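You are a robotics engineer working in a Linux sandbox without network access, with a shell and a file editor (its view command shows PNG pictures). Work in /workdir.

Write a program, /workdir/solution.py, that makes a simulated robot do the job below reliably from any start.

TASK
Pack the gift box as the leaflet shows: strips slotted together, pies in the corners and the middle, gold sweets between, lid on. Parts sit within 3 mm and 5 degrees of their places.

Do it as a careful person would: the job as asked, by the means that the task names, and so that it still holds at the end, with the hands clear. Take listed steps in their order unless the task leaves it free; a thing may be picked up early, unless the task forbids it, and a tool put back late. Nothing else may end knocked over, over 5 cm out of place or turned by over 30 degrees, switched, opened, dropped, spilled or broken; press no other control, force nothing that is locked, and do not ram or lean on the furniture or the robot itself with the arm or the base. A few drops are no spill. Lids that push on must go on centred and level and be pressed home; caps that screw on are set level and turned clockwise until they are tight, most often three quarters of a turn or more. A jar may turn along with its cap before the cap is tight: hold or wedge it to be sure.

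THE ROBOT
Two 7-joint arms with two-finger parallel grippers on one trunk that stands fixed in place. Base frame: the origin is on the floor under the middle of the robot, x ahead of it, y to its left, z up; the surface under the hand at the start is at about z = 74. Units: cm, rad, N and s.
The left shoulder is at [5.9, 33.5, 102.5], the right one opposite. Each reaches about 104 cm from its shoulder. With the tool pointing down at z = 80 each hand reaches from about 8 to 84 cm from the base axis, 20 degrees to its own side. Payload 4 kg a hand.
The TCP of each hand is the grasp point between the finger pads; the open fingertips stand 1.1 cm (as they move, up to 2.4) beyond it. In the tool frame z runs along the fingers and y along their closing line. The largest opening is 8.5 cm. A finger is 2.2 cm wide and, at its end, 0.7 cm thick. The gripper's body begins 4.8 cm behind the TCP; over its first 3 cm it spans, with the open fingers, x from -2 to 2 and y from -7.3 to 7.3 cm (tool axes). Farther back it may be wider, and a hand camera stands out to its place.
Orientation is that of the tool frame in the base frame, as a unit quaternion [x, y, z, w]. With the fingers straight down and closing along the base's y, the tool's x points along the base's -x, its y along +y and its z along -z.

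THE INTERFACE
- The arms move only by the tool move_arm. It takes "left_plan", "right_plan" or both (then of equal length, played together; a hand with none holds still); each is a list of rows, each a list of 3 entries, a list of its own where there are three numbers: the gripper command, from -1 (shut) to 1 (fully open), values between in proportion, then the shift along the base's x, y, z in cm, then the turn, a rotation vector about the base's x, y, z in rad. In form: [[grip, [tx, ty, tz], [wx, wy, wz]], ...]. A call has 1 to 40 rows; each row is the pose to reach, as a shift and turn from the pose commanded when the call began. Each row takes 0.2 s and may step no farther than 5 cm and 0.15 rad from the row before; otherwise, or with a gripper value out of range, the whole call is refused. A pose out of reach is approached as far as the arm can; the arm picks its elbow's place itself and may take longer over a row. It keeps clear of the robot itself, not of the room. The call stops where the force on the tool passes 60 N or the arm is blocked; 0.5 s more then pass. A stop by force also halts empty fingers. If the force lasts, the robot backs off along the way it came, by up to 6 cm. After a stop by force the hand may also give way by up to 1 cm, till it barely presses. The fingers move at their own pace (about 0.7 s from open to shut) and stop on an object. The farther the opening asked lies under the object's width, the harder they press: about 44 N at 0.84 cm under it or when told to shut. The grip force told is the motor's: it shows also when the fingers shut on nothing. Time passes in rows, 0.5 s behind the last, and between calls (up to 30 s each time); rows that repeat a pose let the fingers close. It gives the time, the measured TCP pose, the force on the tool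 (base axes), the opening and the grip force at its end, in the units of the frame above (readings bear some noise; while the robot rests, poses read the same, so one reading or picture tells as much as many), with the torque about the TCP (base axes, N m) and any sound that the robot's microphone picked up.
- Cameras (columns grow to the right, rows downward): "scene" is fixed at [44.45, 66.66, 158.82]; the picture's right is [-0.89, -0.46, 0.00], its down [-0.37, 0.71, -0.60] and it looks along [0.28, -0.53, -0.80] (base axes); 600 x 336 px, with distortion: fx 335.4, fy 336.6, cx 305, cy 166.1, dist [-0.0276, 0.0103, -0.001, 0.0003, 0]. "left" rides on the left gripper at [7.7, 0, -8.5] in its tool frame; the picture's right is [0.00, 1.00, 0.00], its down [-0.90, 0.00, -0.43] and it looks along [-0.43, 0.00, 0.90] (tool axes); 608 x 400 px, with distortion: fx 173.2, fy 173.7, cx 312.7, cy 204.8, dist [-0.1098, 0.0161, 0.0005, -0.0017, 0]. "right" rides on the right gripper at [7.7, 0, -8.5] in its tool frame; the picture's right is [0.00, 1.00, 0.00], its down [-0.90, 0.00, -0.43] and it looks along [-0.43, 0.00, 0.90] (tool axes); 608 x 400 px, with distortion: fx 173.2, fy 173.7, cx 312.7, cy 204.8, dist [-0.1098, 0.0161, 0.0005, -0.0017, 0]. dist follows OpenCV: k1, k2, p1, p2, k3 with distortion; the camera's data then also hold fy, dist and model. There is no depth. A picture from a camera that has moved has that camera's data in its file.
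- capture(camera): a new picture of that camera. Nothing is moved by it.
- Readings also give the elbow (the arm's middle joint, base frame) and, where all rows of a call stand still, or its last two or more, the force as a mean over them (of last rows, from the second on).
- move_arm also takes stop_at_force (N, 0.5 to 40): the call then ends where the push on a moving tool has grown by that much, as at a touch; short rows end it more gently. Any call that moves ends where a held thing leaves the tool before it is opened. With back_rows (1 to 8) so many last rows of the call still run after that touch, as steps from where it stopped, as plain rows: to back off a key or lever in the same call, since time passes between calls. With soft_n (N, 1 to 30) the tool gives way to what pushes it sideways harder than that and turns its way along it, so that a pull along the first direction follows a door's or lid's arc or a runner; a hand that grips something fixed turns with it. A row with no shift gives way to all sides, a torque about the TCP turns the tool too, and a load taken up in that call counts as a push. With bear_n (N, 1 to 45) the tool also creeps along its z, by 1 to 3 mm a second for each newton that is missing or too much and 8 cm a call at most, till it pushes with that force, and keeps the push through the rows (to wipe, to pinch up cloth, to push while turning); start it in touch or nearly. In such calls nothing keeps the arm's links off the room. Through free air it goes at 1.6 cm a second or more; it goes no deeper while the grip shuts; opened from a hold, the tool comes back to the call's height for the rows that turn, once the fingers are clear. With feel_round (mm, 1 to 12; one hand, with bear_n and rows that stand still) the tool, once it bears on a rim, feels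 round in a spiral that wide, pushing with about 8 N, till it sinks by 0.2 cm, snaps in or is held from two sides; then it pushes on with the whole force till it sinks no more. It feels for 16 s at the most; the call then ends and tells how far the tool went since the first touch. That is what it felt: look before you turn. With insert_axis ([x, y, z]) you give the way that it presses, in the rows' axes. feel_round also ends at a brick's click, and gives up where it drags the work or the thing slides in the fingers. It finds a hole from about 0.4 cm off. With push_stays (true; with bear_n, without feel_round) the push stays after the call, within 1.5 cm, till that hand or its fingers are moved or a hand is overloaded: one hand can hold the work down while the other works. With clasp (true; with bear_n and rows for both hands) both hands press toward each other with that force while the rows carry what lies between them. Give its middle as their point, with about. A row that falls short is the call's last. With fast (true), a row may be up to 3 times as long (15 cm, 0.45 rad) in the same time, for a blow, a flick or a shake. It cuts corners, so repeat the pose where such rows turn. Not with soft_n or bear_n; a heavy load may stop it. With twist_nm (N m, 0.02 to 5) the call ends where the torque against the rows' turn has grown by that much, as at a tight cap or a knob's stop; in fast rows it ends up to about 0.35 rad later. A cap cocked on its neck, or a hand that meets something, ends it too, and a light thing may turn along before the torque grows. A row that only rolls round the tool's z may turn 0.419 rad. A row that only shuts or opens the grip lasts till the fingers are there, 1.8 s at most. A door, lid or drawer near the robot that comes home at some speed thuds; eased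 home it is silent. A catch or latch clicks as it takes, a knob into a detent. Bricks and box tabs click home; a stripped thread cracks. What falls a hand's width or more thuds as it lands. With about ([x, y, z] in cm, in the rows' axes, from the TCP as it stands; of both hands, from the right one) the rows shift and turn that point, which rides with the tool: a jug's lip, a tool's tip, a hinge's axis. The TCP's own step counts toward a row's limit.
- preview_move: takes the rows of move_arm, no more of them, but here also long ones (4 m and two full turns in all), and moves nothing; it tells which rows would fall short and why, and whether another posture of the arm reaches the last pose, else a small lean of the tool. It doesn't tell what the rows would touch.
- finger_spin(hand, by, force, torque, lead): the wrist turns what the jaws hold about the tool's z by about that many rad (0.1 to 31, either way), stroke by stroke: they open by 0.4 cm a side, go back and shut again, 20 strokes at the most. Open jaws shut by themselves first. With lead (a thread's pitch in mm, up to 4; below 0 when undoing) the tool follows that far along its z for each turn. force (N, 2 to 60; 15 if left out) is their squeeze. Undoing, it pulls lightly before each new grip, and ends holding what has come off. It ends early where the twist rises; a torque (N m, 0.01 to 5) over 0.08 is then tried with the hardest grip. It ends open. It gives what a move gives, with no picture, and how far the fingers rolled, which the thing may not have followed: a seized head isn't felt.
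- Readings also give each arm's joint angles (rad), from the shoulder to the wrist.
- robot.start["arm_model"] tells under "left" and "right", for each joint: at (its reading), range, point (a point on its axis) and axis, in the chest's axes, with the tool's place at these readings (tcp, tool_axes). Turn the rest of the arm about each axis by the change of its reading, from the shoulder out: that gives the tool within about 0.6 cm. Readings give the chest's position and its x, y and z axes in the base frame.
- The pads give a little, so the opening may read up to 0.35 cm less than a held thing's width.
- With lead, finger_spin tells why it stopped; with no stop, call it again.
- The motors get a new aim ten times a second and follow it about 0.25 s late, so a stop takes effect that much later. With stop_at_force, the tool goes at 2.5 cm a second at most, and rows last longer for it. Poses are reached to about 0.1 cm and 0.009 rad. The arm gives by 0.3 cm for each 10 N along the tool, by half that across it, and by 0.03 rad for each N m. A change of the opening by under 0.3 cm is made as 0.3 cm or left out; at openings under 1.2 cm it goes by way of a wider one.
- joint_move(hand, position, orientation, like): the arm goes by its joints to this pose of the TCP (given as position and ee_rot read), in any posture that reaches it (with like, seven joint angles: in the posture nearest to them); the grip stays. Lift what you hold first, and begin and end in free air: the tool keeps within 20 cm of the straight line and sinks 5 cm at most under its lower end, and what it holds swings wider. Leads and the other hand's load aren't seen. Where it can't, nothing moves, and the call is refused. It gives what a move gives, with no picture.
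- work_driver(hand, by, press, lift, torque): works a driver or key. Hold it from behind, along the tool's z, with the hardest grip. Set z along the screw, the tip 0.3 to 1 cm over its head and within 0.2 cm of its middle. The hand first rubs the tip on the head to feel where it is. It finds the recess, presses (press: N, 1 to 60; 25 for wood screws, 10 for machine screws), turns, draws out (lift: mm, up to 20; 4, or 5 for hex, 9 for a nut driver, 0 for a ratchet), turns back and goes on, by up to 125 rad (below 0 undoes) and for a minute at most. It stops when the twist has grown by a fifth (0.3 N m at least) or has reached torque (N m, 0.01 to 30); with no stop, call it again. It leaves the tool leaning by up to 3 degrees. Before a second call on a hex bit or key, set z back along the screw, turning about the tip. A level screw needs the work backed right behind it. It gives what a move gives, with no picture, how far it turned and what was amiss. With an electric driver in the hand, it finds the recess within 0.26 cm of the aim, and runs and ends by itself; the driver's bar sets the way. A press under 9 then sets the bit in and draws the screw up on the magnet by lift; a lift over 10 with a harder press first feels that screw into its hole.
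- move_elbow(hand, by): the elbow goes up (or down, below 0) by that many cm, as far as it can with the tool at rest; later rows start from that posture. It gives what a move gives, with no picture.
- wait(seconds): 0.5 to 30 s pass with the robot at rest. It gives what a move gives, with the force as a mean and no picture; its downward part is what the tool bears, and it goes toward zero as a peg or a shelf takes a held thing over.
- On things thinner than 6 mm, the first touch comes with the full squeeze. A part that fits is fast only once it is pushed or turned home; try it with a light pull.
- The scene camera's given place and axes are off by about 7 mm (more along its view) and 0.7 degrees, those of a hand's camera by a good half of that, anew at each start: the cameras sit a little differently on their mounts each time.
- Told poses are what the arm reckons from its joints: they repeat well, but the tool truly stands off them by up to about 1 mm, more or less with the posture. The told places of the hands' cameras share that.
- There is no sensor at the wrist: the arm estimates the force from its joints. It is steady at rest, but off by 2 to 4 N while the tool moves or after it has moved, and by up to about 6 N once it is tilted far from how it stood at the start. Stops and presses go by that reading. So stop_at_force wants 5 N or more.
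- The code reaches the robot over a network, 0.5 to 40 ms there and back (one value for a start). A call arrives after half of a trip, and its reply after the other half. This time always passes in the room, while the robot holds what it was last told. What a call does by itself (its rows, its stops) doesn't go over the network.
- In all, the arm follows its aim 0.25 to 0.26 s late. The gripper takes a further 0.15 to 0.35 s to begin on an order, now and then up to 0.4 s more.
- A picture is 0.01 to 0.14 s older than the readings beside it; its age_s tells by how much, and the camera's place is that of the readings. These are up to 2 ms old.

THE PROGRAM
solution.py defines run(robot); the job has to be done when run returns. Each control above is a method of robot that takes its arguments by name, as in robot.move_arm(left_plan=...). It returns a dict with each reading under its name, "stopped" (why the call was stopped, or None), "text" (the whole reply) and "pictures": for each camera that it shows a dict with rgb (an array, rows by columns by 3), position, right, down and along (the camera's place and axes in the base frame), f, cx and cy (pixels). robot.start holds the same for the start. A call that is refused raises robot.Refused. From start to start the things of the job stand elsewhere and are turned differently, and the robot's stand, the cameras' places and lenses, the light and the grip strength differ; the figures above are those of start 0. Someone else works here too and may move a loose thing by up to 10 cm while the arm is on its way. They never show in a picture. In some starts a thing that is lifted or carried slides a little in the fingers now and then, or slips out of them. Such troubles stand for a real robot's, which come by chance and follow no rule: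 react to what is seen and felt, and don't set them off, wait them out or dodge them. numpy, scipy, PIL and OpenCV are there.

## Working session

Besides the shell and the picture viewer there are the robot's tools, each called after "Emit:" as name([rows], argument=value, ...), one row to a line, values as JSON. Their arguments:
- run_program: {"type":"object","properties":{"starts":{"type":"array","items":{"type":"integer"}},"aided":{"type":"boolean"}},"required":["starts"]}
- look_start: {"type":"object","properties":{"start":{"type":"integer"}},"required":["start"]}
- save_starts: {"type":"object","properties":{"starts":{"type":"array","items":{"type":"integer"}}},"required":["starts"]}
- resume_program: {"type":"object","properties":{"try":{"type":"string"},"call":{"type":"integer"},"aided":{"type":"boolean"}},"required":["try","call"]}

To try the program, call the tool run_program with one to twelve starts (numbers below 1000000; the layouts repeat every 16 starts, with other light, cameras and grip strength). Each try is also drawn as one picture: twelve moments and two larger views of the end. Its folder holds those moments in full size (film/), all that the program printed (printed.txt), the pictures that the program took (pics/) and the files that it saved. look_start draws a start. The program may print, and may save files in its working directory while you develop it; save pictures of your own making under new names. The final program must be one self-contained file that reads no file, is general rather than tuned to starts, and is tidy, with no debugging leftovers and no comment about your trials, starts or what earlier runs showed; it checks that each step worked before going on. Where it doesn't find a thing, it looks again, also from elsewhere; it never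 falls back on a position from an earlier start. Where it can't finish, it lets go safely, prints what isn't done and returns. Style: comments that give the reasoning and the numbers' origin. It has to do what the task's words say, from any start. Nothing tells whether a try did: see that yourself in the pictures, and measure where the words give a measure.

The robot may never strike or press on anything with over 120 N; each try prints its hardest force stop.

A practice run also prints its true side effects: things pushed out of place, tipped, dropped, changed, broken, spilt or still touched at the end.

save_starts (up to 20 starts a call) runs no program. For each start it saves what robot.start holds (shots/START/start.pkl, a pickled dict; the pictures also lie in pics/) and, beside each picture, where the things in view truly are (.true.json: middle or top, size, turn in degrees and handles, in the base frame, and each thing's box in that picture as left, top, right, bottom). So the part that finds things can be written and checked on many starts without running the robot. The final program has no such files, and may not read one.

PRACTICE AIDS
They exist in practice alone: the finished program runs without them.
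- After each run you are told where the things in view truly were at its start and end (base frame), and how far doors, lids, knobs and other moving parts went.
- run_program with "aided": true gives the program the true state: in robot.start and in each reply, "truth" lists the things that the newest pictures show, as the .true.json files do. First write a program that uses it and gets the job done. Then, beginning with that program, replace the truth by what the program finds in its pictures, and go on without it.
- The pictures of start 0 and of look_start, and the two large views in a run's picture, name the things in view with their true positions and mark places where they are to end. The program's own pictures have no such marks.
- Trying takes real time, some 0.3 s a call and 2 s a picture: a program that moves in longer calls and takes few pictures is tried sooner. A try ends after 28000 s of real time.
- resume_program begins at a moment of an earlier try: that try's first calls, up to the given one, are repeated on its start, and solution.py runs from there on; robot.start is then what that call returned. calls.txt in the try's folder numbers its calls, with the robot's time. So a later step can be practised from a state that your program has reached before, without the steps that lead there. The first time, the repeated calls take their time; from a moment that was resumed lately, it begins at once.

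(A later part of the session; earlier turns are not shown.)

```bash
cd /workdir && cat src/p0*.py src/p4*.py src/p5*.py src/p9*.py; cat dev/mk.sh dev/dbg.py
```

```text
"""Pack the gift box: two pairs of slotted strips, five pies, four sweets, the lid.

The left hand does strips and lid, the right hand pies and sweets; whichever hand is
idle lends its camera as a second eye. Things are found by shape and colour and then
measured by fitting their known outlines to the pictures. Units: cm, rad, N.
"""
import itertools

import cv2
import numpy as np
from scipy.spatial.transform import Rotation

DEG = np.pi / 180
X, Y, Z = np.eye(3)

# ---- The parts, measured from pictures and by touch --------------------------------
BOX_HALF, BOX_WALL = 9.0, 0.7       # 18 cm square outside
BOX_RIM, BOX_FLOOR = 4.2, 0.5       # heights over the table
GROOVE = 2.817                      # grooves from the middle; cells lie twice as far apart
STRIP = np.array([17.1, 0.3, 2.2])  # length, thickness, height
RACK_SEAT, RACK_COMB = 0.6, 1.4     # the strips stand this high, held by two combs that high
SLATE_HALF, SLATE_TOP = 11.5, 0.8   # the board under pies and sweets
LID_TOP, LID_PLATE = 1.0, 0.4       # top face over the table; plate alone, without its plug
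RIBBON_HALF = 0.9
KNOB_RADIUS, KNOB_HEIGHT = 1.5, 2.1
TREAT_HEIGHT = {"pie": 2.7, "sweet": 2.6}

# Profiles of (radius, height). A pie is known by its crust, which sits on a paper cup; a sweet is a dome.
TREAT_SHAPE = {"pie": [(1.9, 1.85), (1.9, 1.92), (1.2, 2.4), (0.01, 2.7)],
               "sweet": [(1.4, 0)] + [(1.66 * np.cos(a), 1 + 1.6 * np.sin(a)) for a in np.linspace(0, 1.5, 9)]}
PIE_CUP = [(1.63, 0), (1.87, 1.65)]

# Fingertips over the treat's foot, its width there, and the opening that frees it.
# The sweet's sides are upright for their lowest 0.7 cm only.
TREAT_GRIP = {"pie": (1.1, 3.93, 4.05), "sweet": (0.2, 3.48, 3.8)}


# ---- Moving ------------------------------------------------------------------------
DOWN = np.diag([-1.0, 1.0, -1.0])  # fingers down, closing along y, camera towards the robot
WRIST = 30.95                      # from the TCP back to the wrist's centre
REACH = (36.0, 71.0)               # shoulder to wrist with a well bent elbow; straight it is 73.5


class Trouble(Exception):
    """A step went wrong in a way that looking again and retrying may mend."""


def tool_pose(point, yaw, pitch=0.0, roll=0.0):
    """A positive pitch points the fingers away from the camera's side."""
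    return pose(point, turn(Z * yaw) @ turn(-Y * pitch) @ turn(X * roll) @ DOWN)


def raised(T, height):
    return pose(T[:3, 3] + Z * height, T[:3, :3])


def at_height(T, z):
    return raised(T, z - T[2, 3])


def blend(A, B, share):
    """The pose that share of the way from A to B."""
    spin = Rotation.from_matrix(B[:3, :3] @ A[:3, :3].T).as_rotvec()
    return pose(A[:3, 3] + share * (B[:3, 3] - A[:3, 3]), turn(share * spin) @ A[:3, :3])


def gap(A, B):
    """Level distance between two poses."""
    return np.linalg.norm(A[:2, 3] - B[:2, 3])


class Hand:
    def __init__(self, job, name, side):
        self.job, self.name, self.side = job, name, side
        self.shoulder = np.array([5.9, 33.5 * side, 102.5])
        self.mount = np.zeros(6)
        self.asked = 8.5
        self.aim = self.tool  # the commanded pose, from which rows count
        self.source = None    # while it has a load: its own pose as it took it ...
        self.held = None      # ... and the load's pose in the tool frame
        self.way = self.free_way()

    def free_way(self):
        """The last joint ends about where the camera points at the shoulder. Its sign near
        there tells which way round the free full turn lies."""
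        return self.side * np.sign(self.read("joint angles")[6])

    def read(self, what):
        return self.job.reading[f"{self.name}_{what}"]

    @property
    def tool(self):
        return pose(self.read("position"), Rotation.from_quat(self.read("ee_rot")).as_matrix())

    @property
    def opening(self):
        return self.read("grip_width")

    @property
    def holding(self):
        return self.source is not None

    def take(self, T):
        self.source, self.held = self.aim, inverse(self.tool) @ T

    def still_holds(self):
        """Idle fingers read up to 0.2 N; shut on nothing they read more, but no opening. A pie
        gives so much that they may read next to nothing on it, and then the camera decides."""
        if not self.holding:
            return False
        if self.opening > 0.12:
            for _ in range(3):
                if self.read("grasp_force") > 0.35:
                    return True
                self.wait()
            if treat_at(self.job.look(self), apply(self.tool @ self.held, 2 * Z), self.job.yellow[self.name]):
                return True
        self.source, self.job.lost_at = None, self.tool @ self.held
        return False

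    def check_load(self):
        if self.holding and not self.still_holds():
            raise Trouble("it has slipped out of the fingers")

    def wait(self, seconds=0.5):
        self.job.reading = self.job.robot.wait(seconds=seconds)

    def azimuth(self, point):
        return heading(point[:2] - self.shoulder[:2])

    def stretch(self, T):
        return np.linalg.norm(T[:3, 3] - WRIST * T[:3, 2] - self.shoulder)

    def split(self, T):
        """Yaw, counted within the wrist's free turn; that count from the turn's start; the lean."""
        axis = np.cross(-Z, T[:3, 2])
        lean = unit(axis) * np.arctan2(np.linalg.norm(axis), -T[2, 2])
        yaw = heading(-(turn(-lean) @ T[:3, 0]))
        azimuth = self.azimuth(T[:3, 3] - WRIST * T[:3, 2])
        twist = (self.way * (yaw - azimuth) + 40 * DEG) % (2 * np.pi) - 40 * DEG
        return azimuth + self.way * twist, twist, turn(-Z * yaw) @ lean

    def twisted(self, point, twist, pitch=0.0):
        """The pose at point whose camera is turned by twist away from the shoulder."""
        return tool_pose(point, self.azimuth(point) + self.way * twist, pitch)

    def awkwardness(self, T, twist=70 * DEG):
        """A cost: over 1 where the pose nears the end of the reach or the turn, or a tall thing."""
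        own, stretch = self.split(T)[1], self.stretch(T)
        cost = 0.1 * abs(own - twist) + 5 * max(0, 10 * DEG - own, own - 290 * DEG)
        cost += 0.5 * max(0, stretch - REACH[1], REACH[0] - stretch)
        ground = self.job.ground
        for part, radius in (([8, 0, -10], 4.5), ([0, 4, -7], 4.5), ([0, -4, -7], 4.5), ([0, 0, -WRIST], 7)):
            point = apply(T, part)
            cost += 0.5 * max(0, radius - min(ground.headroom(point), point[1] - ground.right_edge))
        return cost

    def drawn_in(self, T, limit=REACH[1] + 1):
        """The pose itself, or moved towards the shoulder until it is in reach."""
        wrist = T[:3, 3] - WRIST * T[:3, 2] - self.shoulder
        excess = np.linalg.norm(wrist[:2]) - np.sqrt(max(limit ** 2 - wrist[2] ** 2, 0))
        return pose(T[:3, 3] - max(excess, 0) * along(heading(wrist)), T[:3, :3])

    def send(self, steps, **options):
        """Play (shift, turn) steps; returns why the call stopped, or None."""
        grip = float(np.clip(2 * self.asked / 8.5 - 1, -1, 1))
        rows = [[grip, [float(v) for v in shift], [float(v) for v in spin]] for shift, spin in steps]
        self.job.reading = self.job.robot.move_arm(**{self.name + "_plan": rows}, **options)
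        stopped, (shift, spin), start = self.job.reading["stopped"], steps[-1], self.aim
        self.aim = pose(start[:3, 3] + shift, turn(spin) @ start[:3, :3])
        if stopped and "line" in stopped and shift.any():
            self.aim = blend(start, self.aim, (self.tool[:3, 3] - start[:3, 3]) @ shift / (shift @ shift))
        elif stopped:
            self.aim = self.tool
        if stopped:
            self.check_load()
        return stopped

    def grip(self, opening):
        self.asked = opening
        self.send([(np.zeros(3), np.zeros(3))])

    def release(self, opening):
        self.source = None
        self.grip(opening)

    def move(self, goal, pace=4.0):
        """Straight to a pose through free air, pace in cm a row, easing in and out."""
        part, stops = 0, 0
        while part < 1:
            start = self.aim
            (yaw0, _, lean0), (yaw1, _, lean1) = self.split(start), self.split(goal)
            # The lean turns with a load, which so stays level. That of an empty hand
            # changes straight in the room, which keeps the wrist within reach.
            drift = 0 if self.holding else yaw1 - yaw0
            lean1 = turn(Z * drift) @ lean1
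            shift, angle = goal[:3, 3] - start[:3, 3], abs(yaw1 - yaw0) + np.linalg.norm(lean1 - lean0)
            rows = max(np.linalg.norm(shift) / pace, angle / 0.135, 1e-3)
            part = min(1, 20 / rows)  # 20 rows stay under half a turn, where rotation vectors wrap
            speeds = np.r_[0.6, np.ones(int(np.ceil(rows * part)) - 1), 0.4] if rows > 0.3 else np.ones(1)
            steps = []
            for s in np.cumsum(speeds) / speeds.sum() * part:
                lean = turn(-Z * s * drift) @ (lean0 + s * (lean1 - lean0))
                R = turn(Z * (yaw0 + s * (yaw1 - yaw0))) @ turn(lean) @ DOWN
                steps.append((s * shift, Rotation.from_matrix(R @ start[:3, :3].T).as_rotvec()))
            stopped = self.send(steps)
            if not stopped:
                # Friction in the joints leaves half a millimetre at random; only what lasts is made up for.
                shift, angle = self.miss(self.aim)
                self.aim = blend(self.aim, self.tool, 0.25 if shift < 0.25 and angle < 0.02 else 1)
                stopped = "it fell short" if shift > 1.5 or angle > 0.08 else None
            if stopped:  # with no force on the tool and the load still there, it is safe to go on
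                part, stops = 0, stops + 1
                if stops > 3 or "force" in stopped or np.linalg.norm(self.read("wrist_force")) > 10:
                    raise Trouble(f"the {self.name} arm was stopped: {stopped}")

    def miss(self, goal):
        tool = self.tool
        return (np.linalg.norm(goal[:3, 3] - tool[:3, 3]),
                Rotation.from_matrix(goal[:3, :3] @ tool[:3, :3].T).magnitude())

    def settle(self, goal, pace=4.0):
        """Move to within a millimetre or so."""
        for _ in range(3):
            self.move(goal, pace)
            shift, angle = self.miss(goal)
            if shift < 0.13 and angle < 0.012:
                break

    def travel(self, goal, height, pace=4.0):
        """Up to that height, across, and down to the goal."""
        if self.tool[2, 3] < height - 0.5:
            self.move(self.drawn_in(at_height(self.aim, height), 73), min(pace, 2.5))
        if goal[2, 3] < height - 0.5:
            self.move(self.drawn_in(at_height(goal, height)), pace)
        self.move(goal, pace)

    def feel(self, shift, force=6.0, step=0.25):
        """A slow straight move that ends at a touch; tells whether there was one."""
        n = int(np.clip(np.ceil(np.linalg.norm(shift) / step), 1, 40))
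        return bool(self.send([(shift * (k + 1) / n, np.zeros(3)) for k in range(n)], stop_at_force=force))

    def lower(self, z, force=6.0, step=0.25):
        """Feel straight down to that height; returns how far above it the hand was stopped. The
        force reading also jumps by itself, so a stop counts only if a second try gets no further."""
        short = np.inf
        for _ in range(6):
            if not self.feel(Z * (z - self.aim[2, 3]), force, step):
                return 0.0
            before, short = short, max(self.tool[2, 3] - z, 0)
            if short < 0.2 or before - short < 0.12:
                break
        return short


# ---- The job -----------------------------------------------------------------------
CARRY = 9.5                       # TCP over the table at which anything held passes over the box
HANDS_APART = 5.5                 # along a strip that both hold: their bodies are 4 cm thick
OVER = BOX_RIM - BOX_FLOOR + 1.0  # a part this far over its seat clears the rim, even if it slides a little


def squared(T, yaw, period=np.pi / 2):
    """The same place, named by the one of its equal turns that is nearest to yaw."""
    own = heading(T[:3, 0])
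    return T @ flat(0, 0, 0, yaw + wrap(own - yaw, period) - own)


def within(T, square, half):
    return np.abs(apply(inverse(square), T[:3, 3])[:2]).max() < half


def out_of_view(treat, picture, centre, half):
    """Whether a search that far round centre could have missed that treat."""
    return gap(treat, centre) > half - 4 or not picture.sees(apply(treat, turned([(2, 2)], 6))).all()


class Cell:
    """One of the nine compartments, at (i, j) from the middle one."""

    def __init__(self, i, j):
        self.middle = np.array([i, j, 0]) * 2 * GROOVE + Z * (BOX_FLOOR - BOX_RIM)
        self.kind = "sweet" if (i + j) % 2 else "pie"
        # The fingers close across the line to the box's middle, which keeps them off the walls; in the
        # middle cell along a diagonal, where there is most room. In a corner they also stand 0.6 cm
        # nearer the middle than the pie. The places are listed by that offset along the tool's x.
        yaws = np.arctan2(j, i) + np.array([0, np.pi]) if i or j else np.arange(1, 8, 2) * np.pi / 4
        places = [flat(*self.middle, yaw) for yaw in yaws]
        self.places = {-0.6: places[:1], 0.6: places[1:]} if i and j else {0.0: places}
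        self.place = None  # the one that suits the grip on its treat
        self.filled = self.centred = False


class Job:
    def __init__(self, robot):
        self.robot, self.reading = robot, robot.start
        self.left, self.right = self.hands = Hand(self, "left", 1), Hand(self, "right", -1)
        self.table = 74.0  # as told; the touch on the box's floor refines it
        self.box = self.lid = self.slate = self.rack = self.ground = None
        self.strips, self.treats = [], []  # poses of those still to be packed
        self.seated = []                   # strips in the box, in its frame
        self.lost_at = None                # where a part went missing, until that is seen to
        self.taken_from = None             # where the last strip was picked up
        self.tried = []                    # grips that have failed on the part at hand
        self.yellow = self.firmness = self.watched = None
        self.closed = False
        self.cells = [Cell(i, j) for i, j in ((1, 1), (1, -1), (-1, 1), (-1, -1), (0, 0),
                                              (1, 0), (0, 1), (0, -1), (-1, 0))]

    # -- Looking

    def look(self, hand=None):
        """A picture from that hand's camera, or from the scene camera."""
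        name = hand.name if hand else "scene"
        data = self.robot.capture(camera=name)["pictures"][name]
        blocks = [b for h in self.hands for b in hand_blocks(h.tool, h.opening * (h.opening > 1), h is hand)]
        picture = Picture(data, hand.mount if hand else np.zeros(6), blocks)
        picture.camera = name
        return picture

    def other(self, hand):
< truncated lines 321-436 >
...     return trusted(sorted((f for p in pictures[:2] for f in find(p, middle, 50, z)), key=lambda f: -f.count)
                               + find(pictures[2], middle, 50, z))

            fits = (best(find_box, self.table), best(find_lid, self.table + LID_TOP),
                    best(find_slate, self.table + SLATE_TOP))
            if all(fits):
                break
        else:
            raise Trouble("box, lid and slate are not all to be seen")
        self.box, self.lid, self.slate = (at_height(squared(f.T, 0), self.table + z)
                                          for f, z in zip(fits, (BOX_RIM, LID_TOP, SLATE_TOP)))
        self.ground = Ground(pictures, self.table, self.box, self.lid, self.slate)
        self.yellow = dict(zip(("left", "right", "scene"), self.ground.yellow))
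        self.treats = self.loose_treats(pictures[1], self.slate[:3, 3], 25)
        near = self.lid[:3, 3] - 20 * X
        fits = self.seek("the strips", self.left, near, lambda p, half: self.loose_strips(p, near, half + 5), pictures[0])
        self.note_strips([f.T for f in fits])

    def note_strips(self, strips):
        """The rack is hard to see, but while it is full it lies under the strips' common middle."""
        self.strips = strips
        if self.rack is None or len(strips) == 4:
            self.rack = pose(np.mean([T[:3, 3] for T in strips], 0), strips[0][:3, :3])

    # -- Bringing the box within reach

    def taken(self, box=True, lid=True):
        """The cells of the map where nothing can be put."""
        things = [(self.slate, SLATE_HALF), (self.rack, (9, 7.5))] + [(T, 2.5) for _, T in self.treats]
        things += [(self.box, BOX_HALF)] * box + [(self.lid, BOX_HALF)] * lid
        return np.any([~self.ground.top] + [self.ground.covered(T, half) for T, half in things], 0)

    def box_strain(self, point):
        """By how many cm a box there would miss the zone where both hands can work upright in it.
        The right one goes to cells 8 cm from its middle; a camera stands out 11 cm further."""
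        left, right = (np.linalg.norm(point[:2] - h.shoulder[:2]) for h in self.hands)
        return (max(0, right - 62.5) + max(0, left - 66) + max(0, 40 - min(left, right))
                + max(0, 18 - self.ground.headroom(point)))

    def box_shift(self):
        """The shortest free straight pull that brings the box best into that zone."""
        inner = self.ground.points[self.taken(box=False) & ~self.ground.covered(self.box, BOX_HALF + 0.7)]
        local = (inner - self.box[:2, 3]) @ self.box[:2, :2]
        local = local[np.abs(local).max(1) < 42]
        options = [(self.box_strain(self.box[:3, 3]), np.zeros(3))]
        for angle in np.arange(0, 360, 5) * DEG:
            for length in np.arange(1, 30):
                shift = length * along(angle)
                room = np.abs(local - shift[:2] @ self.box[:2, :2]).max(1).min(initial=99) - BOX_HALF
                if room < 0.6:
                    break
                point = self.box[:3, 3] + shift
                # The zone is tried 1 cm further out too, so that the box ends well inside it.
                strain = self.box_strain(point) + 0.3 * self.box_strain(point + X)
                options.append((strain + 0.02 * length + 0.2 * max(0, 2 - room), shift))
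        return min(options, key=lambda o: o[0])[1]

    def wall_grips(self, hand):
        """Tool poses that pinch a wall between its grooves, 1.1 cm deep."""
        for k, offset, flip, pitch in itertools.product(range(4), (0, 5.6, -5.6), (1, -1), (0, 15, -15, 30, -30)):
            side = self.box @ flat(0, 0, 0, k * np.pi / 2)
            T = side @ tool_pose([BOX_HALF - BOX_WALL / 2, offset, 1.3], flip * np.pi / 2, pitch * DEG)
            yield hand.awkwardness(raised(T, 4)) + 0.05 * abs(offset) + 0.02 * abs(pitch), T

    def fetch_box(self):
        """Pull the box over the table, by a wall, until both hands can work in it."""
        for _ in range(4):
            shift = self.box_shift() if self.box_strain(self.box[:3, 3]) > 0.5 else np.zeros(3)
            if np.linalg.norm(shift) < 1.5:
                return
            _, grip, hand = min(((cost + hand.awkwardness(pose(shift) @ T) + 0.01 * hand.stretch(T), T, hand)
                                 for hand in self.hands if not hand.holding for cost, T in self.wall_grips(hand)),
                                key=lambda o: o[0])
            self.park(self.other(hand))
            on_box = inverse(self.box) @ grip
            hand.asked = 3.4
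            hand.travel(hand.drawn_in(raised(grip, 5)), self.table + CARRY)
            if not self.see_box(hand, self.look(hand)):
                continue
            hand.move(raised(self.box @ on_box, 2))
            if hand.lower((self.box @ on_box)[2, 3], step=0.4) > 0.3:
                hand.move(raised(hand.aim, 4))
                continue
            hand.grip(0)
            if abs(hand.opening - BOX_WALL) < 0.3:
                hand.feel(shift, force=15, step=0.8)
                self.box = at_height(flat(*(hand.tool @ inverse(on_box))[:3, 3], heading(self.box[:3, 0])), self.box[2, 3])
            hand.grip(2.5)
            hand.move(hand.drawn_in(raised(hand.aim, 6)))
            self.see_box(hand, self.look(hand))

    # -- Calibration

    def touch_floor(self):
        """The height of the table, from touching the box's floor with shut fingers."""
        hand = self.right
        self.park(self.left)
        for _ in range(3):
            hand.asked = 0
            hand.travel(hand.twisted(self.box[:3, 3] + 7 * Z, 25 * DEG), self.table + CARRY)
            if self.see_box(hand, self.look(hand)):
                floor = self.table + BOX_FLOOR + tip_length(0)
                hand.lower(floor + 1.2, step=0.5)
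                touched = hand.lower(floor - 1.5, force=5, step=0.15)
                error = hand.tool[2, 3] - floor
                # Newtons per cm of asked squeeze: the full force comes at 0.84 cm, and
                # empty jaws show three quarters of it.
                self.firmness = hand.read("grasp_force") / 0.75 / 0.84
                hand.move(raised(hand.aim, 7))
                if touched and abs(error) < 1.5:
                    self.table += error
                    self.box, self.lid, self.slate = (raised(T, error) for T in (self.box, self.lid, self.slate))
                    return
        raise Trouble("the floor of the box could not be touched")

    def calibrate(self, hand):
        """Find the camera's true place on the hand: only with that do views of the box from
        different sides, heights and leans agree on where it stands."""
        self.park(self.other(hand))
        hand.asked = 8.5
        views = ((20, 15, 0, 3), (65, 11, 15, 0), (110, 17, -15, 3), (155, 12, 0, 0), (200, 14, 15, -2))
        pictures = []
        for twist, height, pitch, ahead in views + views[-2::-1] + views[1:]:
            goal = hand.twisted(np.array([*self.box[:2, 3], self.table + height]), twist * DEG, pitch * DEG)
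            goal = hand.drawn_in(goal @ pose(-ahead * X))
            if hand.awkwardness(goal, twist * DEG) > 1.5:
                continue
            hand.travel(goal, self.table + CARRY)
            picture = self.look(hand)
            fit = Fit(box_outline, self.box, [picture], (1, 1, 1, 0.2, 0.2, 1), 1.5)
            if not trusted([fit]):
                self.see_box(hand, picture)
                pictures = []  # the box was moved
                continue
            pictures.append(picture)
            if len(pictures) >= len(views):
                for reach in (1.5, 0.5):
                    fit = Fit(box_outline, self.box if reach > 1 else fit.T, pictures, reach=reach, mount=hand.mount)
                if fit.share > 0.85:
                    self.box = fit.T
                    return
                hand.mount[:] = 0
                pictures.pop(0)
        raise Trouble(f"the views of the {hand.name} camera do not agree")
    # -- The whole

    def back_off(self, hand):
        """Straight up to a safe height, with the load if it is still there."""
        if hand.tool[2, 3] < self.table + CARRY:
            if not hand.still_holds():
                hand.release(min(max(hand.asked, hand.opening + 0.4), 8.5))
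            hand.move(hand.drawn_in(at_height(hand.aim, self.table + CARRY), 73), 2)

    def attempt(self, what, step, tries=6):
        """Do a step; after a trouble, back off and do it again from what is then found."""
        for k in range(tries):
            try:
                for hand in self.hands * (k > 0):
                    self.back_off(hand)
                return step()
            except (Trouble, self.robot.Refused) as trouble:
                print(f"{what}: {trouble}")
        raise Trouble(f"gave up on {what}")

    def let_go(self):
        """Put back whatever is held, and lift both hands clear."""
        for hand in self.hands:
            if hand.still_holds():
                hand.travel(raised(hand.source, 3), self.table + CARRY, 3)
                hand.lower(hand.source[2, 3], force=5)
                hand.release(min(hand.opening + 0.8, 8.5))
            self.back_off(hand)

    def do(self):
        self.attempt("the elbow", self.tuck_elbow, 2)
        self.attempt("the survey", self.survey, 2)
        self.attempt("the box", self.fetch_box)
        self.attempt("the table's height", self.touch_floor, 3)
        for hand in (self.right, self.left):
            self.attempt("a camera", lambda: self.calibrate(hand), 3)
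        z = BOX_FLOOR + STRIP[2] / 2 - BOX_RIM
        for groove in (flat(GROOVE, 0, z, np.pi / 2), flat(-GROOVE, 0, z, np.pi / 2),
                       flat(0, -GROOVE, z), flat(0, GROOVE, z)):
            self.attempt("a strip", lambda: self.pack_strip(groove), 8)
        self.attempt("the box", self.fetch_box)
        self.pack_treats()
        self.attempt("the box", self.post_watch)
        self.attempt("the lid", self.close_box, 8)
        self.closed = True
        for hand in self.hands:
            self.attempt("the hands", lambda: self.park(hand))

    def report(self):
        missing = {"strips": 4 - len(self.seated), "lid": int(not self.closed)}
        for kind in TREAT_HEIGHT:
            missing[kind + "s"] = sum(cell.kind == kind and not cell.centred for cell in self.cells)
        left = ", ".join(f"{what} ({count})" for what, count in missing.items() if count)
        return "Not in place: " + left if left else "The box is packed and closed."


def run(robot):
    job = Job(robot)
    for step in (job.do, lambda: job.attempt("letting go", job.let_go, 3)):
        try:
            step()
        except Trouble as trouble:
            print(trouble)
    print(job.report())
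#!/bin/bash
cd /workdir; cat src/p*.py > /tmp/final.py; cat /tmp/final.py dev/dbg.py $@ > solution.py; python3 -m py_compile solution.py && python3 -m pyflakes /tmp/final.py 2>/dev/null


# ---------------- development logging (not part of the final program) ----------------
import pickle as _pk, traceback as _tb, time as _tm
_LOG=[]; _REC=[]
def _f(v): return np.array2string(np.asarray(v,float),precision=2,suppress_small=True,separator=',',max_line_width=400).replace(' ','')
def _log(*a): _LOG.append(' '.join(str(x) for x in a))
class _Rob:
    def __init__(s,r): s.r=r; s.start=r.start; s.Refused=r.Refused; s.truth={}; s.n=0; s.rec('start',{},r.start)
    def rec(s,name,kw,out):
        o={k:v for k,v in out.items() if k!='pictures'}
        o['pictures']={c:dict(p,rgb=cv2.imencode('.png',np.asarray(p['rgb']))[1]) for c,p in out.get('pictures',{}).items()}
        _REC.append((name,kw,o)); s.last_truth=out.get('truth') or []
    def __getattr__(s,name):
        def call(**kw):
            out=getattr(s.r,name)(**kw); s.n+=1; s.rec(name,kw,out)
            if 'leant' in out.get('text',''): print([l for l in out['text'].split('\n') if 'leant' in l])
            if name=='move_arm':
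                h='left' if 'left_plan' in kw else 'right'; rows=kw[h+'_plan']
                _log('   #%d t%.0f'%(s.n,out['time']),h[0],len(rows),_f(rows[-1][1]),'->',_f(out[h+'_position']),'w%.2f/%.2f'%((rows[-1][0]+1)*4.25,out[h+'_grip_width']),'g%.1f'%out[h+'_grasp_force'],'F',_f(out[h+'_wrist_force']),'j7 %.2f'%out[h+'_joint angles'][6],'e',np.round(out[h+'_elbow']).astype(int).tolist(),out['stopped'] or '',*[f'{k}={out[k]}' for k in out if 'sound' in k or 'heard' in k])
            elif name=='capture': _log('   #%d'%s.n,'capture',kw['camera'])
            else: _log('   #%d'%s.n,name)
            return out
        return call
_fit0=Fit.__init__
def _fit(self,outline,guess,pictures,*a,**k):
    _fit0(self,outline,guess,pictures,*a,**k)
    import sys
    who=sys._getframe(1).f_code.co_name
    if who.startswith('find_') or who.startswith('<') or who=='loose_treats' or not hasattr(self,'step'): return
    nm={box_outline:'wooden',lid_outline:'lid',strip_outline:'card',TREAT_OUTLINE['pie']:'pie',TREAT_OUTLINE['sweet']:'sweet'}.get(outline,'?')
    ts=[t for t in _R.last_truth if nm in t['name']]; e=''
    if ts:
        t=min(ts,key=lambda t:np.linalg.norm(np.array(t['centre'][:2])-self.T[:2,3]))
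        e='TRUE-est %s tilt %s'%(_f(np.array(t['centre'])-self.T[:3,3]-[0,0,{'wooden':-2.1,'lid':.5,'card':0,'pie':1.35,'sweet':1.3}[nm]]),t.get('tilt'))
    _log('  FIT',who,nm,'n%d s%.2f'%(self.count,self.share),_f(self.T[:3,3]),'step',_f(self.step*[1,1,1,57,57,57,1]),e,('mount '+_f(k['mount']*[1,1,1,57,57,57])) if 'mount' in k else '')
Fit.__init__=_fit
def _wrap(name):
    f=getattr(Job,name)
    def g(self,*a,**k):
        _log('>>',name,'#%d'%_R.n); return f(self,*a,**k)
    setattr(Job,name,g)
for _n in [n for n in vars(Job) if n.split('_')[0] in('pick','place','calibrate','fetch','touch','survey','seek','let','mend','rescue','relay','centre','take','press','post','close','hand','right','stand')]: _wrap(_n)
_LOOKS={}; _look0=Job.look
def _look(self,hand=None):
    import copy
    p=_look0(self,hand)
    if hand and hand.holding and _R.last_truth:
        t=min(_R.last_truth,key=lambda t:np.linalg.norm(np.array(t.get('centre',[0,0,0]))-hand.tool[:3,3]))
        _log('  INHAND',t['name'],_f(apply(inverse(hand.tool),t['centre'])),'tilt',t.get('tilt'),'turn',t.get('yaw'))
    _LOOKS[_R.n]=copy.deepcopy(dict(cam=p.camera,mount=p.mount,blocks=p.blocks,box=self.box,lid=self.lid,seated=self.seated,table=self.table,tool=hand and hand.tool,opening=hand and hand.opening,yellow=getattr(self,'yellow',None)))
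    return p
Job.look=_look
_run=run; _print=print
def print(*a): _log('PRINT',*a); _print('#%d'%_R.n,*a)
def run(robot):
    global _R
    _R=_Rob(robot); t0=_tm.time()
    try: _run(_R)
    except Exception: _log(_tb.format_exc()); _print(_tb.format_exc()[-900:])
    _print('calls',_R.n,'real %.0f'%(_tm.time()-t0))
    if type(robot).__name__!='Replay':
        open('log.txt','w').write('\n'.join(_LOG)+'\n'); _pk.dump(_REC,open('rec.pkl','wb')); _pk.dump(_LOOKS,open('looks.pkl','wb'))
```

```bash
cd /workdir && sed -n 62,185p src/p5*.py
```

```text
        blocks = [b for h in self.hands for b in hand_blocks(h.tool, h.opening * (h.opening > 1), h is hand)]
        picture = Picture(data, hand.mount if hand else np.zeros(6), blocks)
        picture.camera = name
        return picture

    def other(self, hand):
        return self.right if hand is self.left else self.left

    def park(self, hand):
        """Out of the other hand's way and off the wall; the camera stands out by 11 cm."""
        y = max(hand.side * max(25, hand.side * self.box[1, 3] + 32), self.ground.right_edge + 16)
        goal = hand.twisted(np.array([40, y, self.table + 24]), 25 * DEG)
        if gap(hand.tool, goal) > 3:
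            hand.travel(goal, self.table + 14)

    def tuck_elbow(self):
        """The table has a wall on its right, and the arms do not keep clear of the room by
        themselves. With the third joint positive the right elbow leans inwards, and stays so."""
        hand = self.right
        if hand.read("joint angles")[2] < 0:
            self.look_out(self.left)
            point = np.array([48, -20, self.table + 29])
            goal = tool_pose(point, hand.azimuth(point) + 20 * DEG)
            self.reading = self.robot.joint_move(hand=hand.name, position=point.tolist(),
                                                 orientation=Rotation.from_matrix(goal[:3, :3]).as_quat().tolist(),
                                                 like=[0.9, 0.4, 1.0, 1.6, -0.4, 1.2, -2.4])
            hand.aim, hand.way = hand.tool, hand.free_way()

    def look_out(self, hand, x=48, y=20, pitch=22 * DEG):
        """A picture of the whole table from high up."""
        hand.asked = hand.asked if hand.holding else 8.5
        hand.travel(hand.twisted(np.array([x, y * hand.side, self.table + 29]), 5 * DEG, pitch), self.table + 14)
        return self.look(hand)

    def look_at(self, hand, point, height=14, twist=30 * DEG):
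        """A picture from over the point; where that is out of reach, the hand leans towards it."""
        hand.asked = hand.asked if hand.holding else 8.5
        upright = hand.twisted(np.array([*point[:2], self.table + height]), twist) @ pose(-4 * X)
        outward = along(hand.azimuth(point))
        for lean in np.arange(0, 50, 5) * DEG:
            goal = pose(upright[:3, 3] - np.tan(lean) * (height - 2) * outward,
                        turn(np.cross(outward, Z) * lean) @ upright[:3, :3])
            if hand.stretch(goal) < REACH[1]:
                break
        hand.travel(hand.drawn_in(goal), self.table + CARRY + 2)
        return self.look(hand)

    def seek(self, what, hand, near, find, picture=None):
        """What find(picture, half) makes of the first view that shows the thing: the picture at
        hand, then from over where it was, then the whole table through each camera."""
        views = [(lambda: picture, 25)] if picture else []
        views += [(lambda: self.look_at(hand, near), 25), (lambda: self.look_at(hand, near, 24, 80 * DEG), 35),
                  (lambda: self.look_out(hand), 55), (self.look, 55)]
        for view, half in views:
            found = find(view(), half)
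            if found:
                return found
        raise Trouble(f"{what} is not to be seen")

    def box_blocks(self):
        """Walls and seated strips, to tell what they hide."""
        walls = [block([BOX_HALF - BOX_WALL, -BOX_HALF, -BOX_RIM], [BOX_HALF, BOX_HALF, 0],
                       self.box @ flat(0, 0, 0, k * np.pi / 2)) for k in range(4)]
        return walls + [(self.box @ T, STRIP / 2) for T in self.seated]

    def all_blocks(self):
        """Everything that a finger could meet, but for pies and sweets. The rack is a plate of
        11 by 13.2 cm with a comb, 1 cm wide, along each of its long sides."""
        rack = at_height(self.rack, self.table)
        return self.box_blocks() + [(T, STRIP / 2) for T in self.strips] + [
            block([0, -99, 0], [199, 99, self.table]),
            block([-BOX_HALF, -BOX_HALF, -BOX_RIM], [BOX_HALF, BOX_HALF, BOX_FLOOR - BOX_RIM], self.box),
            block([-BOX_HALF, -BOX_HALF, -LID_TOP], [BOX_HALF, BOX_HALF, 0], self.lid),
            block([-KNOB_RADIUS, -KNOB_RADIUS, 0], [KNOB_RADIUS, KNOB_RADIUS, KNOB_HEIGHT], self.lid),
            block([-SLATE_HALF, -SLATE_HALF, -SLATE_TOP], [SLATE_HALF, SLATE_HALF, 0], self.slate),
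            block([-5.5, -6.6, 0], [5.5, 6.6, RACK_SEAT], rack),
            block([-5.5, -6.6, 0], [-4.5, 6.6, RACK_COMB], rack), block([4.5, -6.6, 0], [5.5, 6.6, RACK_COMB], rack)]

    def see_box(self, hand, picture, blocks=()):
        """Measure the box anew; tells whether it stood where it was thought to."""
        # Until the camera is calibrated, its own error shows as height and lean of the box.
        # A narrow search comes first, as a wide one may take the foot of a wall for its rim.
        freedom, reaches = (UPRIGHT, (0.35, 0.8)) if hand.mount.any() else ((1, 1, 1, 0.2, 0.2, 1), (1.3,))
        fit = max((Fit(box_outline, self.box, [picture], freedom, reach, blocks) for reach in reaches), key=lambda f: f.share)
        if trusted([fit], 70):
            self.box = flat(*fit.T[:2, 3], self.table + BOX_RIM, heading(fit.T[:3, 0]))
            return True
        near = self.box[:3, 3]
        fit = self.seek("the box", hand, near, lambda p, half: trusted(find_box(p, near, half, self.table)), picture)
        self.box = at_height(squared(fit.T, heading(self.box[:3, 0])), self.table + BOX_RIM)
        return False

    def loose_strips(self, picture, near, half):
        found = find_strips(picture, near, half, self.table + RACK_SEAT + STRIP[2] / 2)
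        return [f for f in found if gap(f.T, self.lid) > 11 and gap(f.T, self.box) > 9
                and self.ground.headroom(f.T[:3, 3]) > 2]

    def floor_under(self, T):
        """Height of what a treat would stand on there: the box's floor, the slate or the table."""
        for thing, half, height in ((self.box, BOX_HALF, BOX_FLOOR), (self.slate, SLATE_HALF + 0.5, SLATE_TOP)):
            if within(T, thing, half):
                return self.table + height
        return self.table

    def loose_treats(self, picture, near, half):
        """(kind, pose) of pies and sweets outside the box, each at the height of what it stands on."""
        found = []
        for kind, fit in find_treats(picture, near, half, self.table + SLATE_TOP, self.yellow[picture.camera]):
            if self.floor_under(fit.T) == self.table:
                fit = Fit(TREAT_OUTLINE[kind], at_height(fit.T, self.table), [picture], SLIDING, 1.0)
            if not within(fit.T, self.box, BOX_HALF) and self.ground.headroom(fit.T[:3, 3]) > 1:
                found.append((kind, fit.T))
        return found

    def survey(self):
        """Find everything roughly, and map the table."""
        middle = np.array([68.0, 5.0, 0])
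        for shift, pitch in ((0, 22), (8, 12), (-5, 35)):
            pictures = [self.look_out(h, 48 + shift, 22, pitch * DEG) for h in self.hands] + [self.look()]

            def best(find, z):
                return trusted(sorted((f for p in pictures[:2] for f in find(p, middle, 50, z)), key=lambda f: -f.count)
                               + find(pictures[2], middle, 50, z))
```

```bash
cd /workdir && cat src/p6*.py src/p8*.py
```

```text
    # -- Carrying

    def best_turn(self, hand, place, held, turns):
        """Of a symmetric thing's equal turns at place, the one that suits the arm best."""
        options = [place @ flat(0, 0, 0, k * 2 * np.pi / turns) for k in range(turns)]
        return min(options, key=lambda T: hand.awkwardness(T @ inverse(held)))

    def failures(self, grip):
        """How often a grip like this one has failed already."""
        return sum(gap(grip, old) < 1.5 and abs(grip[:3, 1] @ old[:3, 1]) > 0.9 for old in self.tried)

    def bring_over(self, hand, place, low, high):
        """Carry the load, which spans low to high, over its place in the box, following the box
        if that has been moved. Returns the picture in which the box was measured."""
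        for _ in range(4):
            goal = raised(self.box @ place @ inverse(hand.held), OVER)
            hand.travel(goal, goal[2, 3], 3)
            picture = self.look(hand)
            hand.check_load()
            if self.see_box(hand, picture, [block(low, high, hand.tool @ hand.held)]):
                return picture
            if self.box_strain(self.box[:3, 3]) > 2:
                self.fetch_box()
                self.park(self.other(hand))
        raise Trouble("the box does not stay in one place")

    # -- Strips

    def choose_strip(self, slots_up):
        """Look down on the rack and take the nearest strip whose slots point that way."""
        hand, near = self.left, self.rack[:3, 3]
        hand.asked = 8.5
        view = self.best_turn(hand, self.rack, inverse(tool_pose([1.5, 0, 11], 0)), 2) @ tool_pose([1.5, 0, 11], 0)
        hand.travel(hand.drawn_in(view), self.table + CARRY)

        def find(picture, half):
            fits = [(notch_depth(picture, f.T), f.T) for f in self.loose_strips(picture, near, half - 5)]
            wanted = [T for depth, T in fits if (depth > 0.22) == slots_up]
            if wanted:
                self.note_strips([T for _, T in fits])
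            return wanted

        wanted = self.seek("a strip with its slots " + ("up" if slots_up else "down"), hand, near, find, self.look(hand))
        return min(wanted, key=lambda T: gap(T, pose(hand.shoulder)))

    def pick_strip(self, slots_up):
        hand = self.left
        strip = self.choose_strip(slots_up)
        for roll in np.array([0, 2, -2, 4, -4, 6, -6]) * DEG:  # a strip at the end of the reach may lean a little
            grip = tool_pose([0, 0, 2.3], 0, 0, roll)  # the tips reach down 1.2 cm, clear of the rack
            strip = self.best_turn(hand, strip, inverse(grip), 2)
            if hand.stretch(raised(strip @ grip, 2.5)) < REACH[1] + 1:
                break
        hand.asked = 2.2
        hand.travel(raised(strip @ grip, 2.5), self.table + 6.5)
        picture = self.look(hand)
        fit = Fit(strip_outline, strip, [picture], reach=0.6)
        if not trusted([fit], 45, 0.5):  # its edges are faint over the dark rack
            raise Trouble("the strip is no longer where it was")
        hand.settle(raised(fit.T @ grip, 2))
        if hand.lower((fit.T @ grip)[2, 3], step=0.4) > 0.3:
            raise Trouble("the fingers met something over the strip")
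        self.hold_strip(hand, fit.T)
        self.strips = [T for T in self.strips if gap(T, fit.T) > 1.5]
        hand.move(raised(hand.aim, 1.5), 1)

    def hold_strip(self, hand, strip):
        """Shut on a strip's faces. The pads square it up and centre it; only its slope stays."""
        hand.grip(0)
        if not 0.12 < hand.opening < 0.5:
            raise Trouble("the fingers missed the strip")
        T = inverse(hand.tool) @ strip
        x, y = unit(T[:3, 0] * [1, 0, 1]), Y * np.sign(T[1, 1])
        hand.take(hand.tool @ pose(T[:3, 3] * [1, 0, 1], np.c_[x, y, np.cross(x, y)]))
        self.taken_from = strip

    def place_strip(self, hand, groove):
        """Lower the strip into its grooves; returns how far above its seat the hand was stopped."""
        groove = inverse(self.box) @ self.best_turn(hand, self.box @ groove, hand.held, 2)
        for _ in range(4):
            picture = self.bring_over(hand, groove, -STRIP / 2 - 0.15, STRIP / 2 + 0.15)
            fit = Fit(strip_outline, hand.tool @ hand.held, [picture], (1, 0.2, 0, 0, 0, 0.2), 0.8)
            if trusted([fit], 20, 0.5):
                hand.held = inverse(hand.tool) @ fit.T
            seat = self.box @ groove @ inverse(hand.held)
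            if hand.miss(raised(seat, OVER))[0] > 0.3:
                continue  # measure again from right above
            hand.settle(raised(seat, OVER))
            short = hand.lower(seat[2, 3] - 0.1)
            if short < 0.9:  # a strip that misses the slots of the others stops 1.1 cm high
                hand.release(1.6)
                self.lost_at = self.box @ groove
                hand.move(raised(hand.aim, 6), 2)
                return short
            hand.move(raised(seat, OVER), 1)
        raise Trouble("the strip does not go into its grooves")

    def press_strip(self, hand, groove):
        """Shut fingers across a strip's top edge push it home, and their height tells that it is."""
        across = tool_pose(Z * (STRIP[2] / 2 + tip_length(0)), np.pi / 2)
        top = self.best_turn(hand, self.box @ groove, inverse(across), 2) @ across
        hand.asked = 0
        hand.travel(raised(top, 2.5), self.table + CARRY)
        error = hand.lower(top[2, 3] - 0.6) - 0.6
        hand.move(raised(hand.aim, 6), 2)
        if abs(error) > 0.25:
            raise Trouble("the strip does not sit in its grooves")

    def seek_fallen_strip(self, groove):
        """Pose of the strip that went missing, with its z towards the edge that belongs on top."""
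        hand = self.left
        standing = [(T, STRIP / 2) for T in self.strips]
        red = [(T, STRIP / 2 + 0.2) for T in self.strips + [self.box @ T for T in self.seated]]
        red += [(self.lid, np.array(half)) for half in ([BOX_HALF, 1.4, 0.1], [1.4, BOX_HALF, 0.1], [2, 2, KNOB_HEIGHT])]
        twist = np.clip(hand.split(hand.tool)[1], 20 * DEG, 270 * DEG)
        for height, half in ((13, 18), (22, 32)):
            views = [self.look_at(hand, apply(self.lost_at, [x, 0, 0]) + y * unit(np.cross(Z, self.lost_at[:3, 0])), height, twist)
                     for x, y in np.array([[-1, 4], [3, 0], [-1, -4]]) * height / 7]
            if gap(self.lost_at, self.box) < 8:
                self.see_box(hand, views[1])
            fit = find_fallen_strip(views, self.lost_at[:3, 3], half, self.table, [self.box @ groove, self.taken_from],
                                    red, self.box_blocks() + standing)
            if fit:
                self.lost_at = fit.T @ pose(np.zeros(3), turn(X * np.pi * (len(self.seated) >= 2)))
                return self.lost_at
        raise Trouble("the fallen strip is not to be seen")

    def fallen_grips(self, hand, strip):
        """(cost, tool pose, width) of ways to take a strip as it lies: by its faces from its top edge,
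        ready to be set in, or else near an end, where it leaves room for the other hand."""
        blocks, axis = self.all_blocks(), strip[:3, 0]
        for flip, roll in itertools.product((1, -1), np.arange(-40, 41, 10) * DEG):
            R = tool_pose(np.zeros(3), heading(flip * axis), np.arcsin(flip * axis[2]), roll)[:3, :3]
            _, half_width, half_depth = np.abs(R.T @ strip[:3, :3]) @ STRIP / 2
            slant = np.arccos(min(1, np.abs(R[:, 1] @ strip[:3, 1:3]).max()))
            by_edges = half_width > half_depth
            ready = not by_edges and R[:, 2] @ strip[:3, 2] < 0
            opening = 2 * half_width + 0.9
            skin = hand_skin(opening)
            for x in (0, 5.6, -5.6) if ready else (7.2, -7.2, 6.4, -6.4, 5.6, -5.6, 4.8, -4.8, 0.8, -0.8):
                T = pose(apply(strip, x * X), R) @ pose(Z * (by_edges * (half_depth + 0.3) - tip_length(opening)))
                # How much too early the fingers would be stopped: 0.3 cm on the bare table.
                short = max(0, sunk(apply(T, skin), blocks, 0.3))
                yield (hand.awkwardness(raised(T, 3)) + abs(roll) + 6 * slant ** 2 + 0.1 * abs(abs(x) - 7 * (not ready))
                       + 3 * short + 6 * max(0, short - 0.4) + self.failures(T), T, opening)

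    def pick_fallen_strip(self, strip):
        hand = self.left
        _, grip, hand.asked = min(self.fallen_grips(hand, strip), key=lambda o: o[0])
        self.tried.append(grip)
        hand.travel(grip @ pose(-3 * Z), self.table + CARRY)
        hand.settle(grip @ pose(-2 * Z))
        if hand.feel(2 * grip[:3, 2], 5) and hand.feel(grip[:3, 3] - hand.aim[:3, 3], 5):
            hand.move(hand.tool @ pose(-0.1 * Z))  # off what the strip lies on
        if abs(grip[:3, 1] @ strip[:3, 1]) > 0.7:
            self.hold_strip(hand, strip)
        else:
            hand.grip(STRIP[2] - 0.25)  # gently, as card buckles when squeezed edge to edge
            hand.wait()
            if hand.read("grasp_force") < 1:
                raise Trouble("the fingers missed the strip")
            hand.take(strip)
            hand.held[1, 3] = 0
        self.lost_at = None
        hand.move(raised(hand.aim, 6), 1.5)
        hand.check_load()

    def hand_over(self, giver):
        """Pass the strip on, so that it is held by its faces from its top edge. The two hands meet
        in front of the chest, each leaning in from its own side by half the angle between them."""
        taker, given = self.other(giver), inverse(giver.held)
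        lean = pose(np.zeros(3), turn(X * np.arctan2(-given[1, 2], -given[2, 2]) / 2))
        x = -5.6 * np.sign(given[0, 3]) * (abs(given[0, 3]) < HANDS_APART)
        options = []
        for yaw, flip in itertools.product(np.arange(0, 360, 15) * DEG, (0, np.pi)):
            strip, grip = flat(50, 5, self.table + 20, yaw) @ lean, tool_pose([x, 0, 2.3], flip)
            options.append((sum(h.awkwardness(T) + 3 * h.side * T[1, 2] for h, T in ((giver, strip @ given), (taker, strip @ grip))),
                            strip, grip))
        _, strip, grip = min(options, key=lambda o: o[0])
        self.park(taker)
        giver.travel(strip @ given, self.table + 16)
        taker.asked = 2.4
        taker.move(raised(strip @ grip @ pose(-7 * Z), 6))
        views = [self.look(giver), self.look(taker)]
        taker.move(strip @ grip @ pose(-4 * Z))
        views.append(self.look(taker))
        fits = [Fit(strip_outline, giver.tool @ giver.held @ pose(np.zeros(3), turn(X * roll)), views, (2, 1, 1, 4, 1, 1), 1.0)
                for roll in (0, 0.4, -0.4)]
        fit = trusted(sorted(fits, key=lambda f: -f.count), 80, 0.55)
        giver.check_load()
        if not fit:
            raise Trouble("the strip is not in the fingers as it was")
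        taker.settle(fit.T @ grip @ pose(-2 * Z))
        taker.settle(fit.T @ grip, 0.5)
        try:
            self.hold_strip(taker, fit.T)
        except Trouble:
            taker.grip(2.4)
            taker.move(taker.aim @ pose(-6 * Z))
            raise
        taker.source = giver.source
        giver.release(giver.opening + 1)
        giver.move(giver.aim @ pose(-6 * Z), 2)
        fit = trusted([Fit(strip_outline, taker.tool @ taker.held, [self.look(h) for h in self.hands], (1, 0.1, 1, 0, 1, 0.1), 0.6)], 50)
        if fit:
            taker.held = inverse(taker.tool) @ fit.T
        self.park(giver)

    def pack_strip(self, groove):
        if not (self.left.holding or self.right.holding):
            self.park(self.right)
            if self.lost_at is None:
                self.pick_strip(len(self.seated) < 2)
            else:
                strip = self.seek_fallen_strip(groove)
                ends = apply(inverse(self.box @ groove) @ strip, [[-8, 0, 1], [8, 0, 1]])
                if (np.abs(ends[:, 1:] - [0, 1.3]) > [0.4, 0.9]).any():
                    self.pick_fallen_strip(strip)
        for hand in self.hands:
            if hand.holding and hand.held[2, 2] > -0.7:
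                self.hand_over(hand)
        hand = self.right if self.right.holding else self.left
        # Stopped high, the strip has either slid in the fingers or not gone home.
        if not hand.holding or self.place_strip(hand, groove) > 0.3:
            self.press_strip(hand, groove)
        self.lost_at, self.tried = None, []
        self.seated.append(groove)

    # -- Lid

    def knob_grip(self):
        """The most upright grip on the knob that is in reach, the camera on top where it leans."""
        hand = self.left
        for pitch in np.arange(0, 76, 2.5) * DEG:
            # The lowest corner of a fingertip stays 0.45 cm over the lid.
            height = 0.45 + tip_length(2 * KNOB_RADIUS) * np.cos(pitch) + 1.1 * np.sin(pitch)
            back = (height - KNOB_HEIGHT / 2) * np.tan(pitch) * 0.5
            point = self.lid[:3, 3] + height * Z - min(back, 0.8) * along(hand.azimuth(self.lid[:3, 3]))
            grip = hand.twisted(point, np.pi, -pitch)
            if hand.stretch(raised(grip, 5)) < REACH[1] + pitch:
                break
        return grip

    def see_lid(self):
        """Measure the lid from two sides; after a fall it may lie on something, and aslant."""
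        hand = self.left
        near = (self.lid if self.lost_at is None else self.lost_at)[:3, 3]

        def find(picture, half):
            guesses = [f for z in (LID_TOP, 2.8, BOX_RIM + LID_PLATE) for f in find_lid(picture, near, half, self.table + z)[:2]]
            return trusted(sorted((Fit(lid_outline, f.T, [picture], (1, 1, 2, 2, 2, 1), 1.2) for f in guesses),
                                  key=lambda f: -f.count), 90)

        T = self.seek("the lid", hand, near, find).T
        views = [self.look_at(hand, T[:3, 3], 14, twist * DEG) for twist in (45, 135)]
        fit = trusted([Fit(lid_outline, T, views, (1, 1, 2, 2, 2, 1), 1.0)])
        if not fit:
            raise Trouble("the lid does not stay in one place")
        self.lid, self.lost_at = fit.T, None

    def lid_sits(self):
        """Riding on one wall, the lid would stand 0.3 cm high in the middle and lean by 2 degrees."""
        T = inverse(self.box) @ self.lid
        return abs(T[2, 3] - LID_PLATE) < 0.2 and np.hypot(*T[:2, 2]) < 1 * DEG and gap(self.lid, self.box) < 2

    def pick_lid(self):
        hand = self.left
        hand.asked = 6.5
        grip = inverse(self.lid) @ self.knob_grip()
        hand.travel(hand.drawn_in(raised(self.lid @ grip, 4.5)), self.table + CARRY + 2)
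        fit = trusted([Fit(lid_outline, self.lid, [self.look(hand)], reach=1.0)], 80)
        if not fit:
            self.lost_at = self.lid
            raise Trouble("the lid is no longer where it was")
        self.lid = fit.T
        hand.settle(raised(self.lid @ grip, 2.5))
        if hand.lower((self.lid @ grip)[2, 3], step=0.4) > 0.3:
            self.lost_at = self.lid
            raise Trouble("the fingers met something over the knob")
        hand.grip(0)
        if abs(hand.opening - 2 * KNOB_RADIUS) > 0.4:
            self.lost_at = self.lid
            raise Trouble("the fingers missed the knob")
        hand.take(self.lid)

    def post_watch(self):
        """The lid will hide the box from its own hand's camera, so the right one watches from
        27 cm to the side; its picture is widest along the fingers' closing line."""
        hand, options = self.right, []
        self.park(self.left)
        for angle, flip in itertools.product(np.array([-90, -120, -60]) * DEG, (1, -1)):
            yaw = angle + flip * np.pi / 2
            T = tool_pose(self.box[:3, 3] + 27 * along(angle) + 7 * along(yaw) + 15 * Z, yaw)
            options.append((hand.awkwardness(T) + abs(angle + np.pi / 2) + max(0, self.ground.right_edge + 12 - T[1, 3]), T))
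        hand.asked = 0
        hand.travel(min(options, key=lambda o: o[0])[1], self.table + 14)
        if not self.see_box(self.left, self.look_at(self.left, self.box[:3, 3], 11, 120 * DEG)):
            raise Trouble("the box has been moved")
        self.watched = self.watch_box(self.box)

    def watch_box(self, guess, blocks=()):
        """Where the right hand's camera sees the box."""
        picture = self.look(self.right)
        fits = [Fit(box_outline, guess, [picture], reach=0.4, blocks=blocks)]
        if not trusted(fits, 50):
            fits = [Fit(box_outline, at_height(f.T, guess[2, 3]), [picture], reach=0.8, blocks=blocks)
                    for f in find_box(picture, guess[:3, 3], 24, self.table)]
        fit = trusted(fits, 50)
        if not fit:
            raise Trouble("the box is not to be seen")
        return squared(fit.T, heading(guess[:3, 0]))

    def place_lid(self):
        hand = self.left
        # Of the lid's four turns, one that keeps a leaning wrist on its own side of the box.
        seats = [flat(0, 0, LID_PLATE, k * np.pi / 2) for k in range(4)]
        seat = min(seats, key=lambda T: hand.awkwardness(self.box @ T @ inverse(hand.held))
                   + max(0, (self.box @ T @ inverse(hand.held))[1, 2]))
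        goal = raised(self.box @ seat @ inverse(hand.held), 5)
        hand.move(hand.drawn_in(at_height(hand.aim, max(goal[2, 3] - 2.5, hand.aim[2, 3] + 2)), 73), 2)
        # Straight back first: the leaflet stands beside the lid's way to the box.
        hand.move(pose([min(hand.aim[0, 3], goal[0, 3] + 8), *hand.aim[1:3, 3]], hand.aim[:3, :3]), 3)
        hand.move(goal, 3)
        seen = self.watch_box(self.watched, [block([-9.2, -9.2, -1.2], [9.2, 9.2, 2], hand.tool @ hand.held)])
        if gap(seen, self.watched) > 0.15:
            self.box, self.watched = seen @ inverse(self.watched) @ self.box, seen
        for _ in range(2):
            fit = Fit(lid_outline, hand.tool @ hand.held, [self.look(hand)], FREE, 1.0)
            hand.check_load()
            if not trusted([fit], 60):
                raise Trouble("the lid is not in the fingers as it was")
            hand.held = inverse(hand.tool) @ fit.T
            goal = self.box @ seat @ inverse(hand.held)
            hand.settle(raised(goal, 1.2), 2)
        if hand.lower(goal[2, 3] - 0.15, force=8, step=0.2) > 0.5:  # the plug, 0.6 cm deep, rides on the rim
            hand.send([(np.zeros(3), np.zeros(3))] * 2, bear_n=6, feel_round=3, insert_axis=[0, 0, -1])
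            hand.aim = hand.tool
        hand.release(5.5)
        self.lid = self.box @ seat
        hand.move(raised(hand.aim, 5), 2)

    def close_box(self):
        hand = self.left
        if self.lost_at is not None:
            self.see_lid()
        if not (hand.holding or self.lid_sits()):
            self.pick_lid()
        if hand.holding:
            self.place_lid()
            self.see_lid()
        if not self.lid_sits():
            raise Trouble("the lid does not sit in the box")
```

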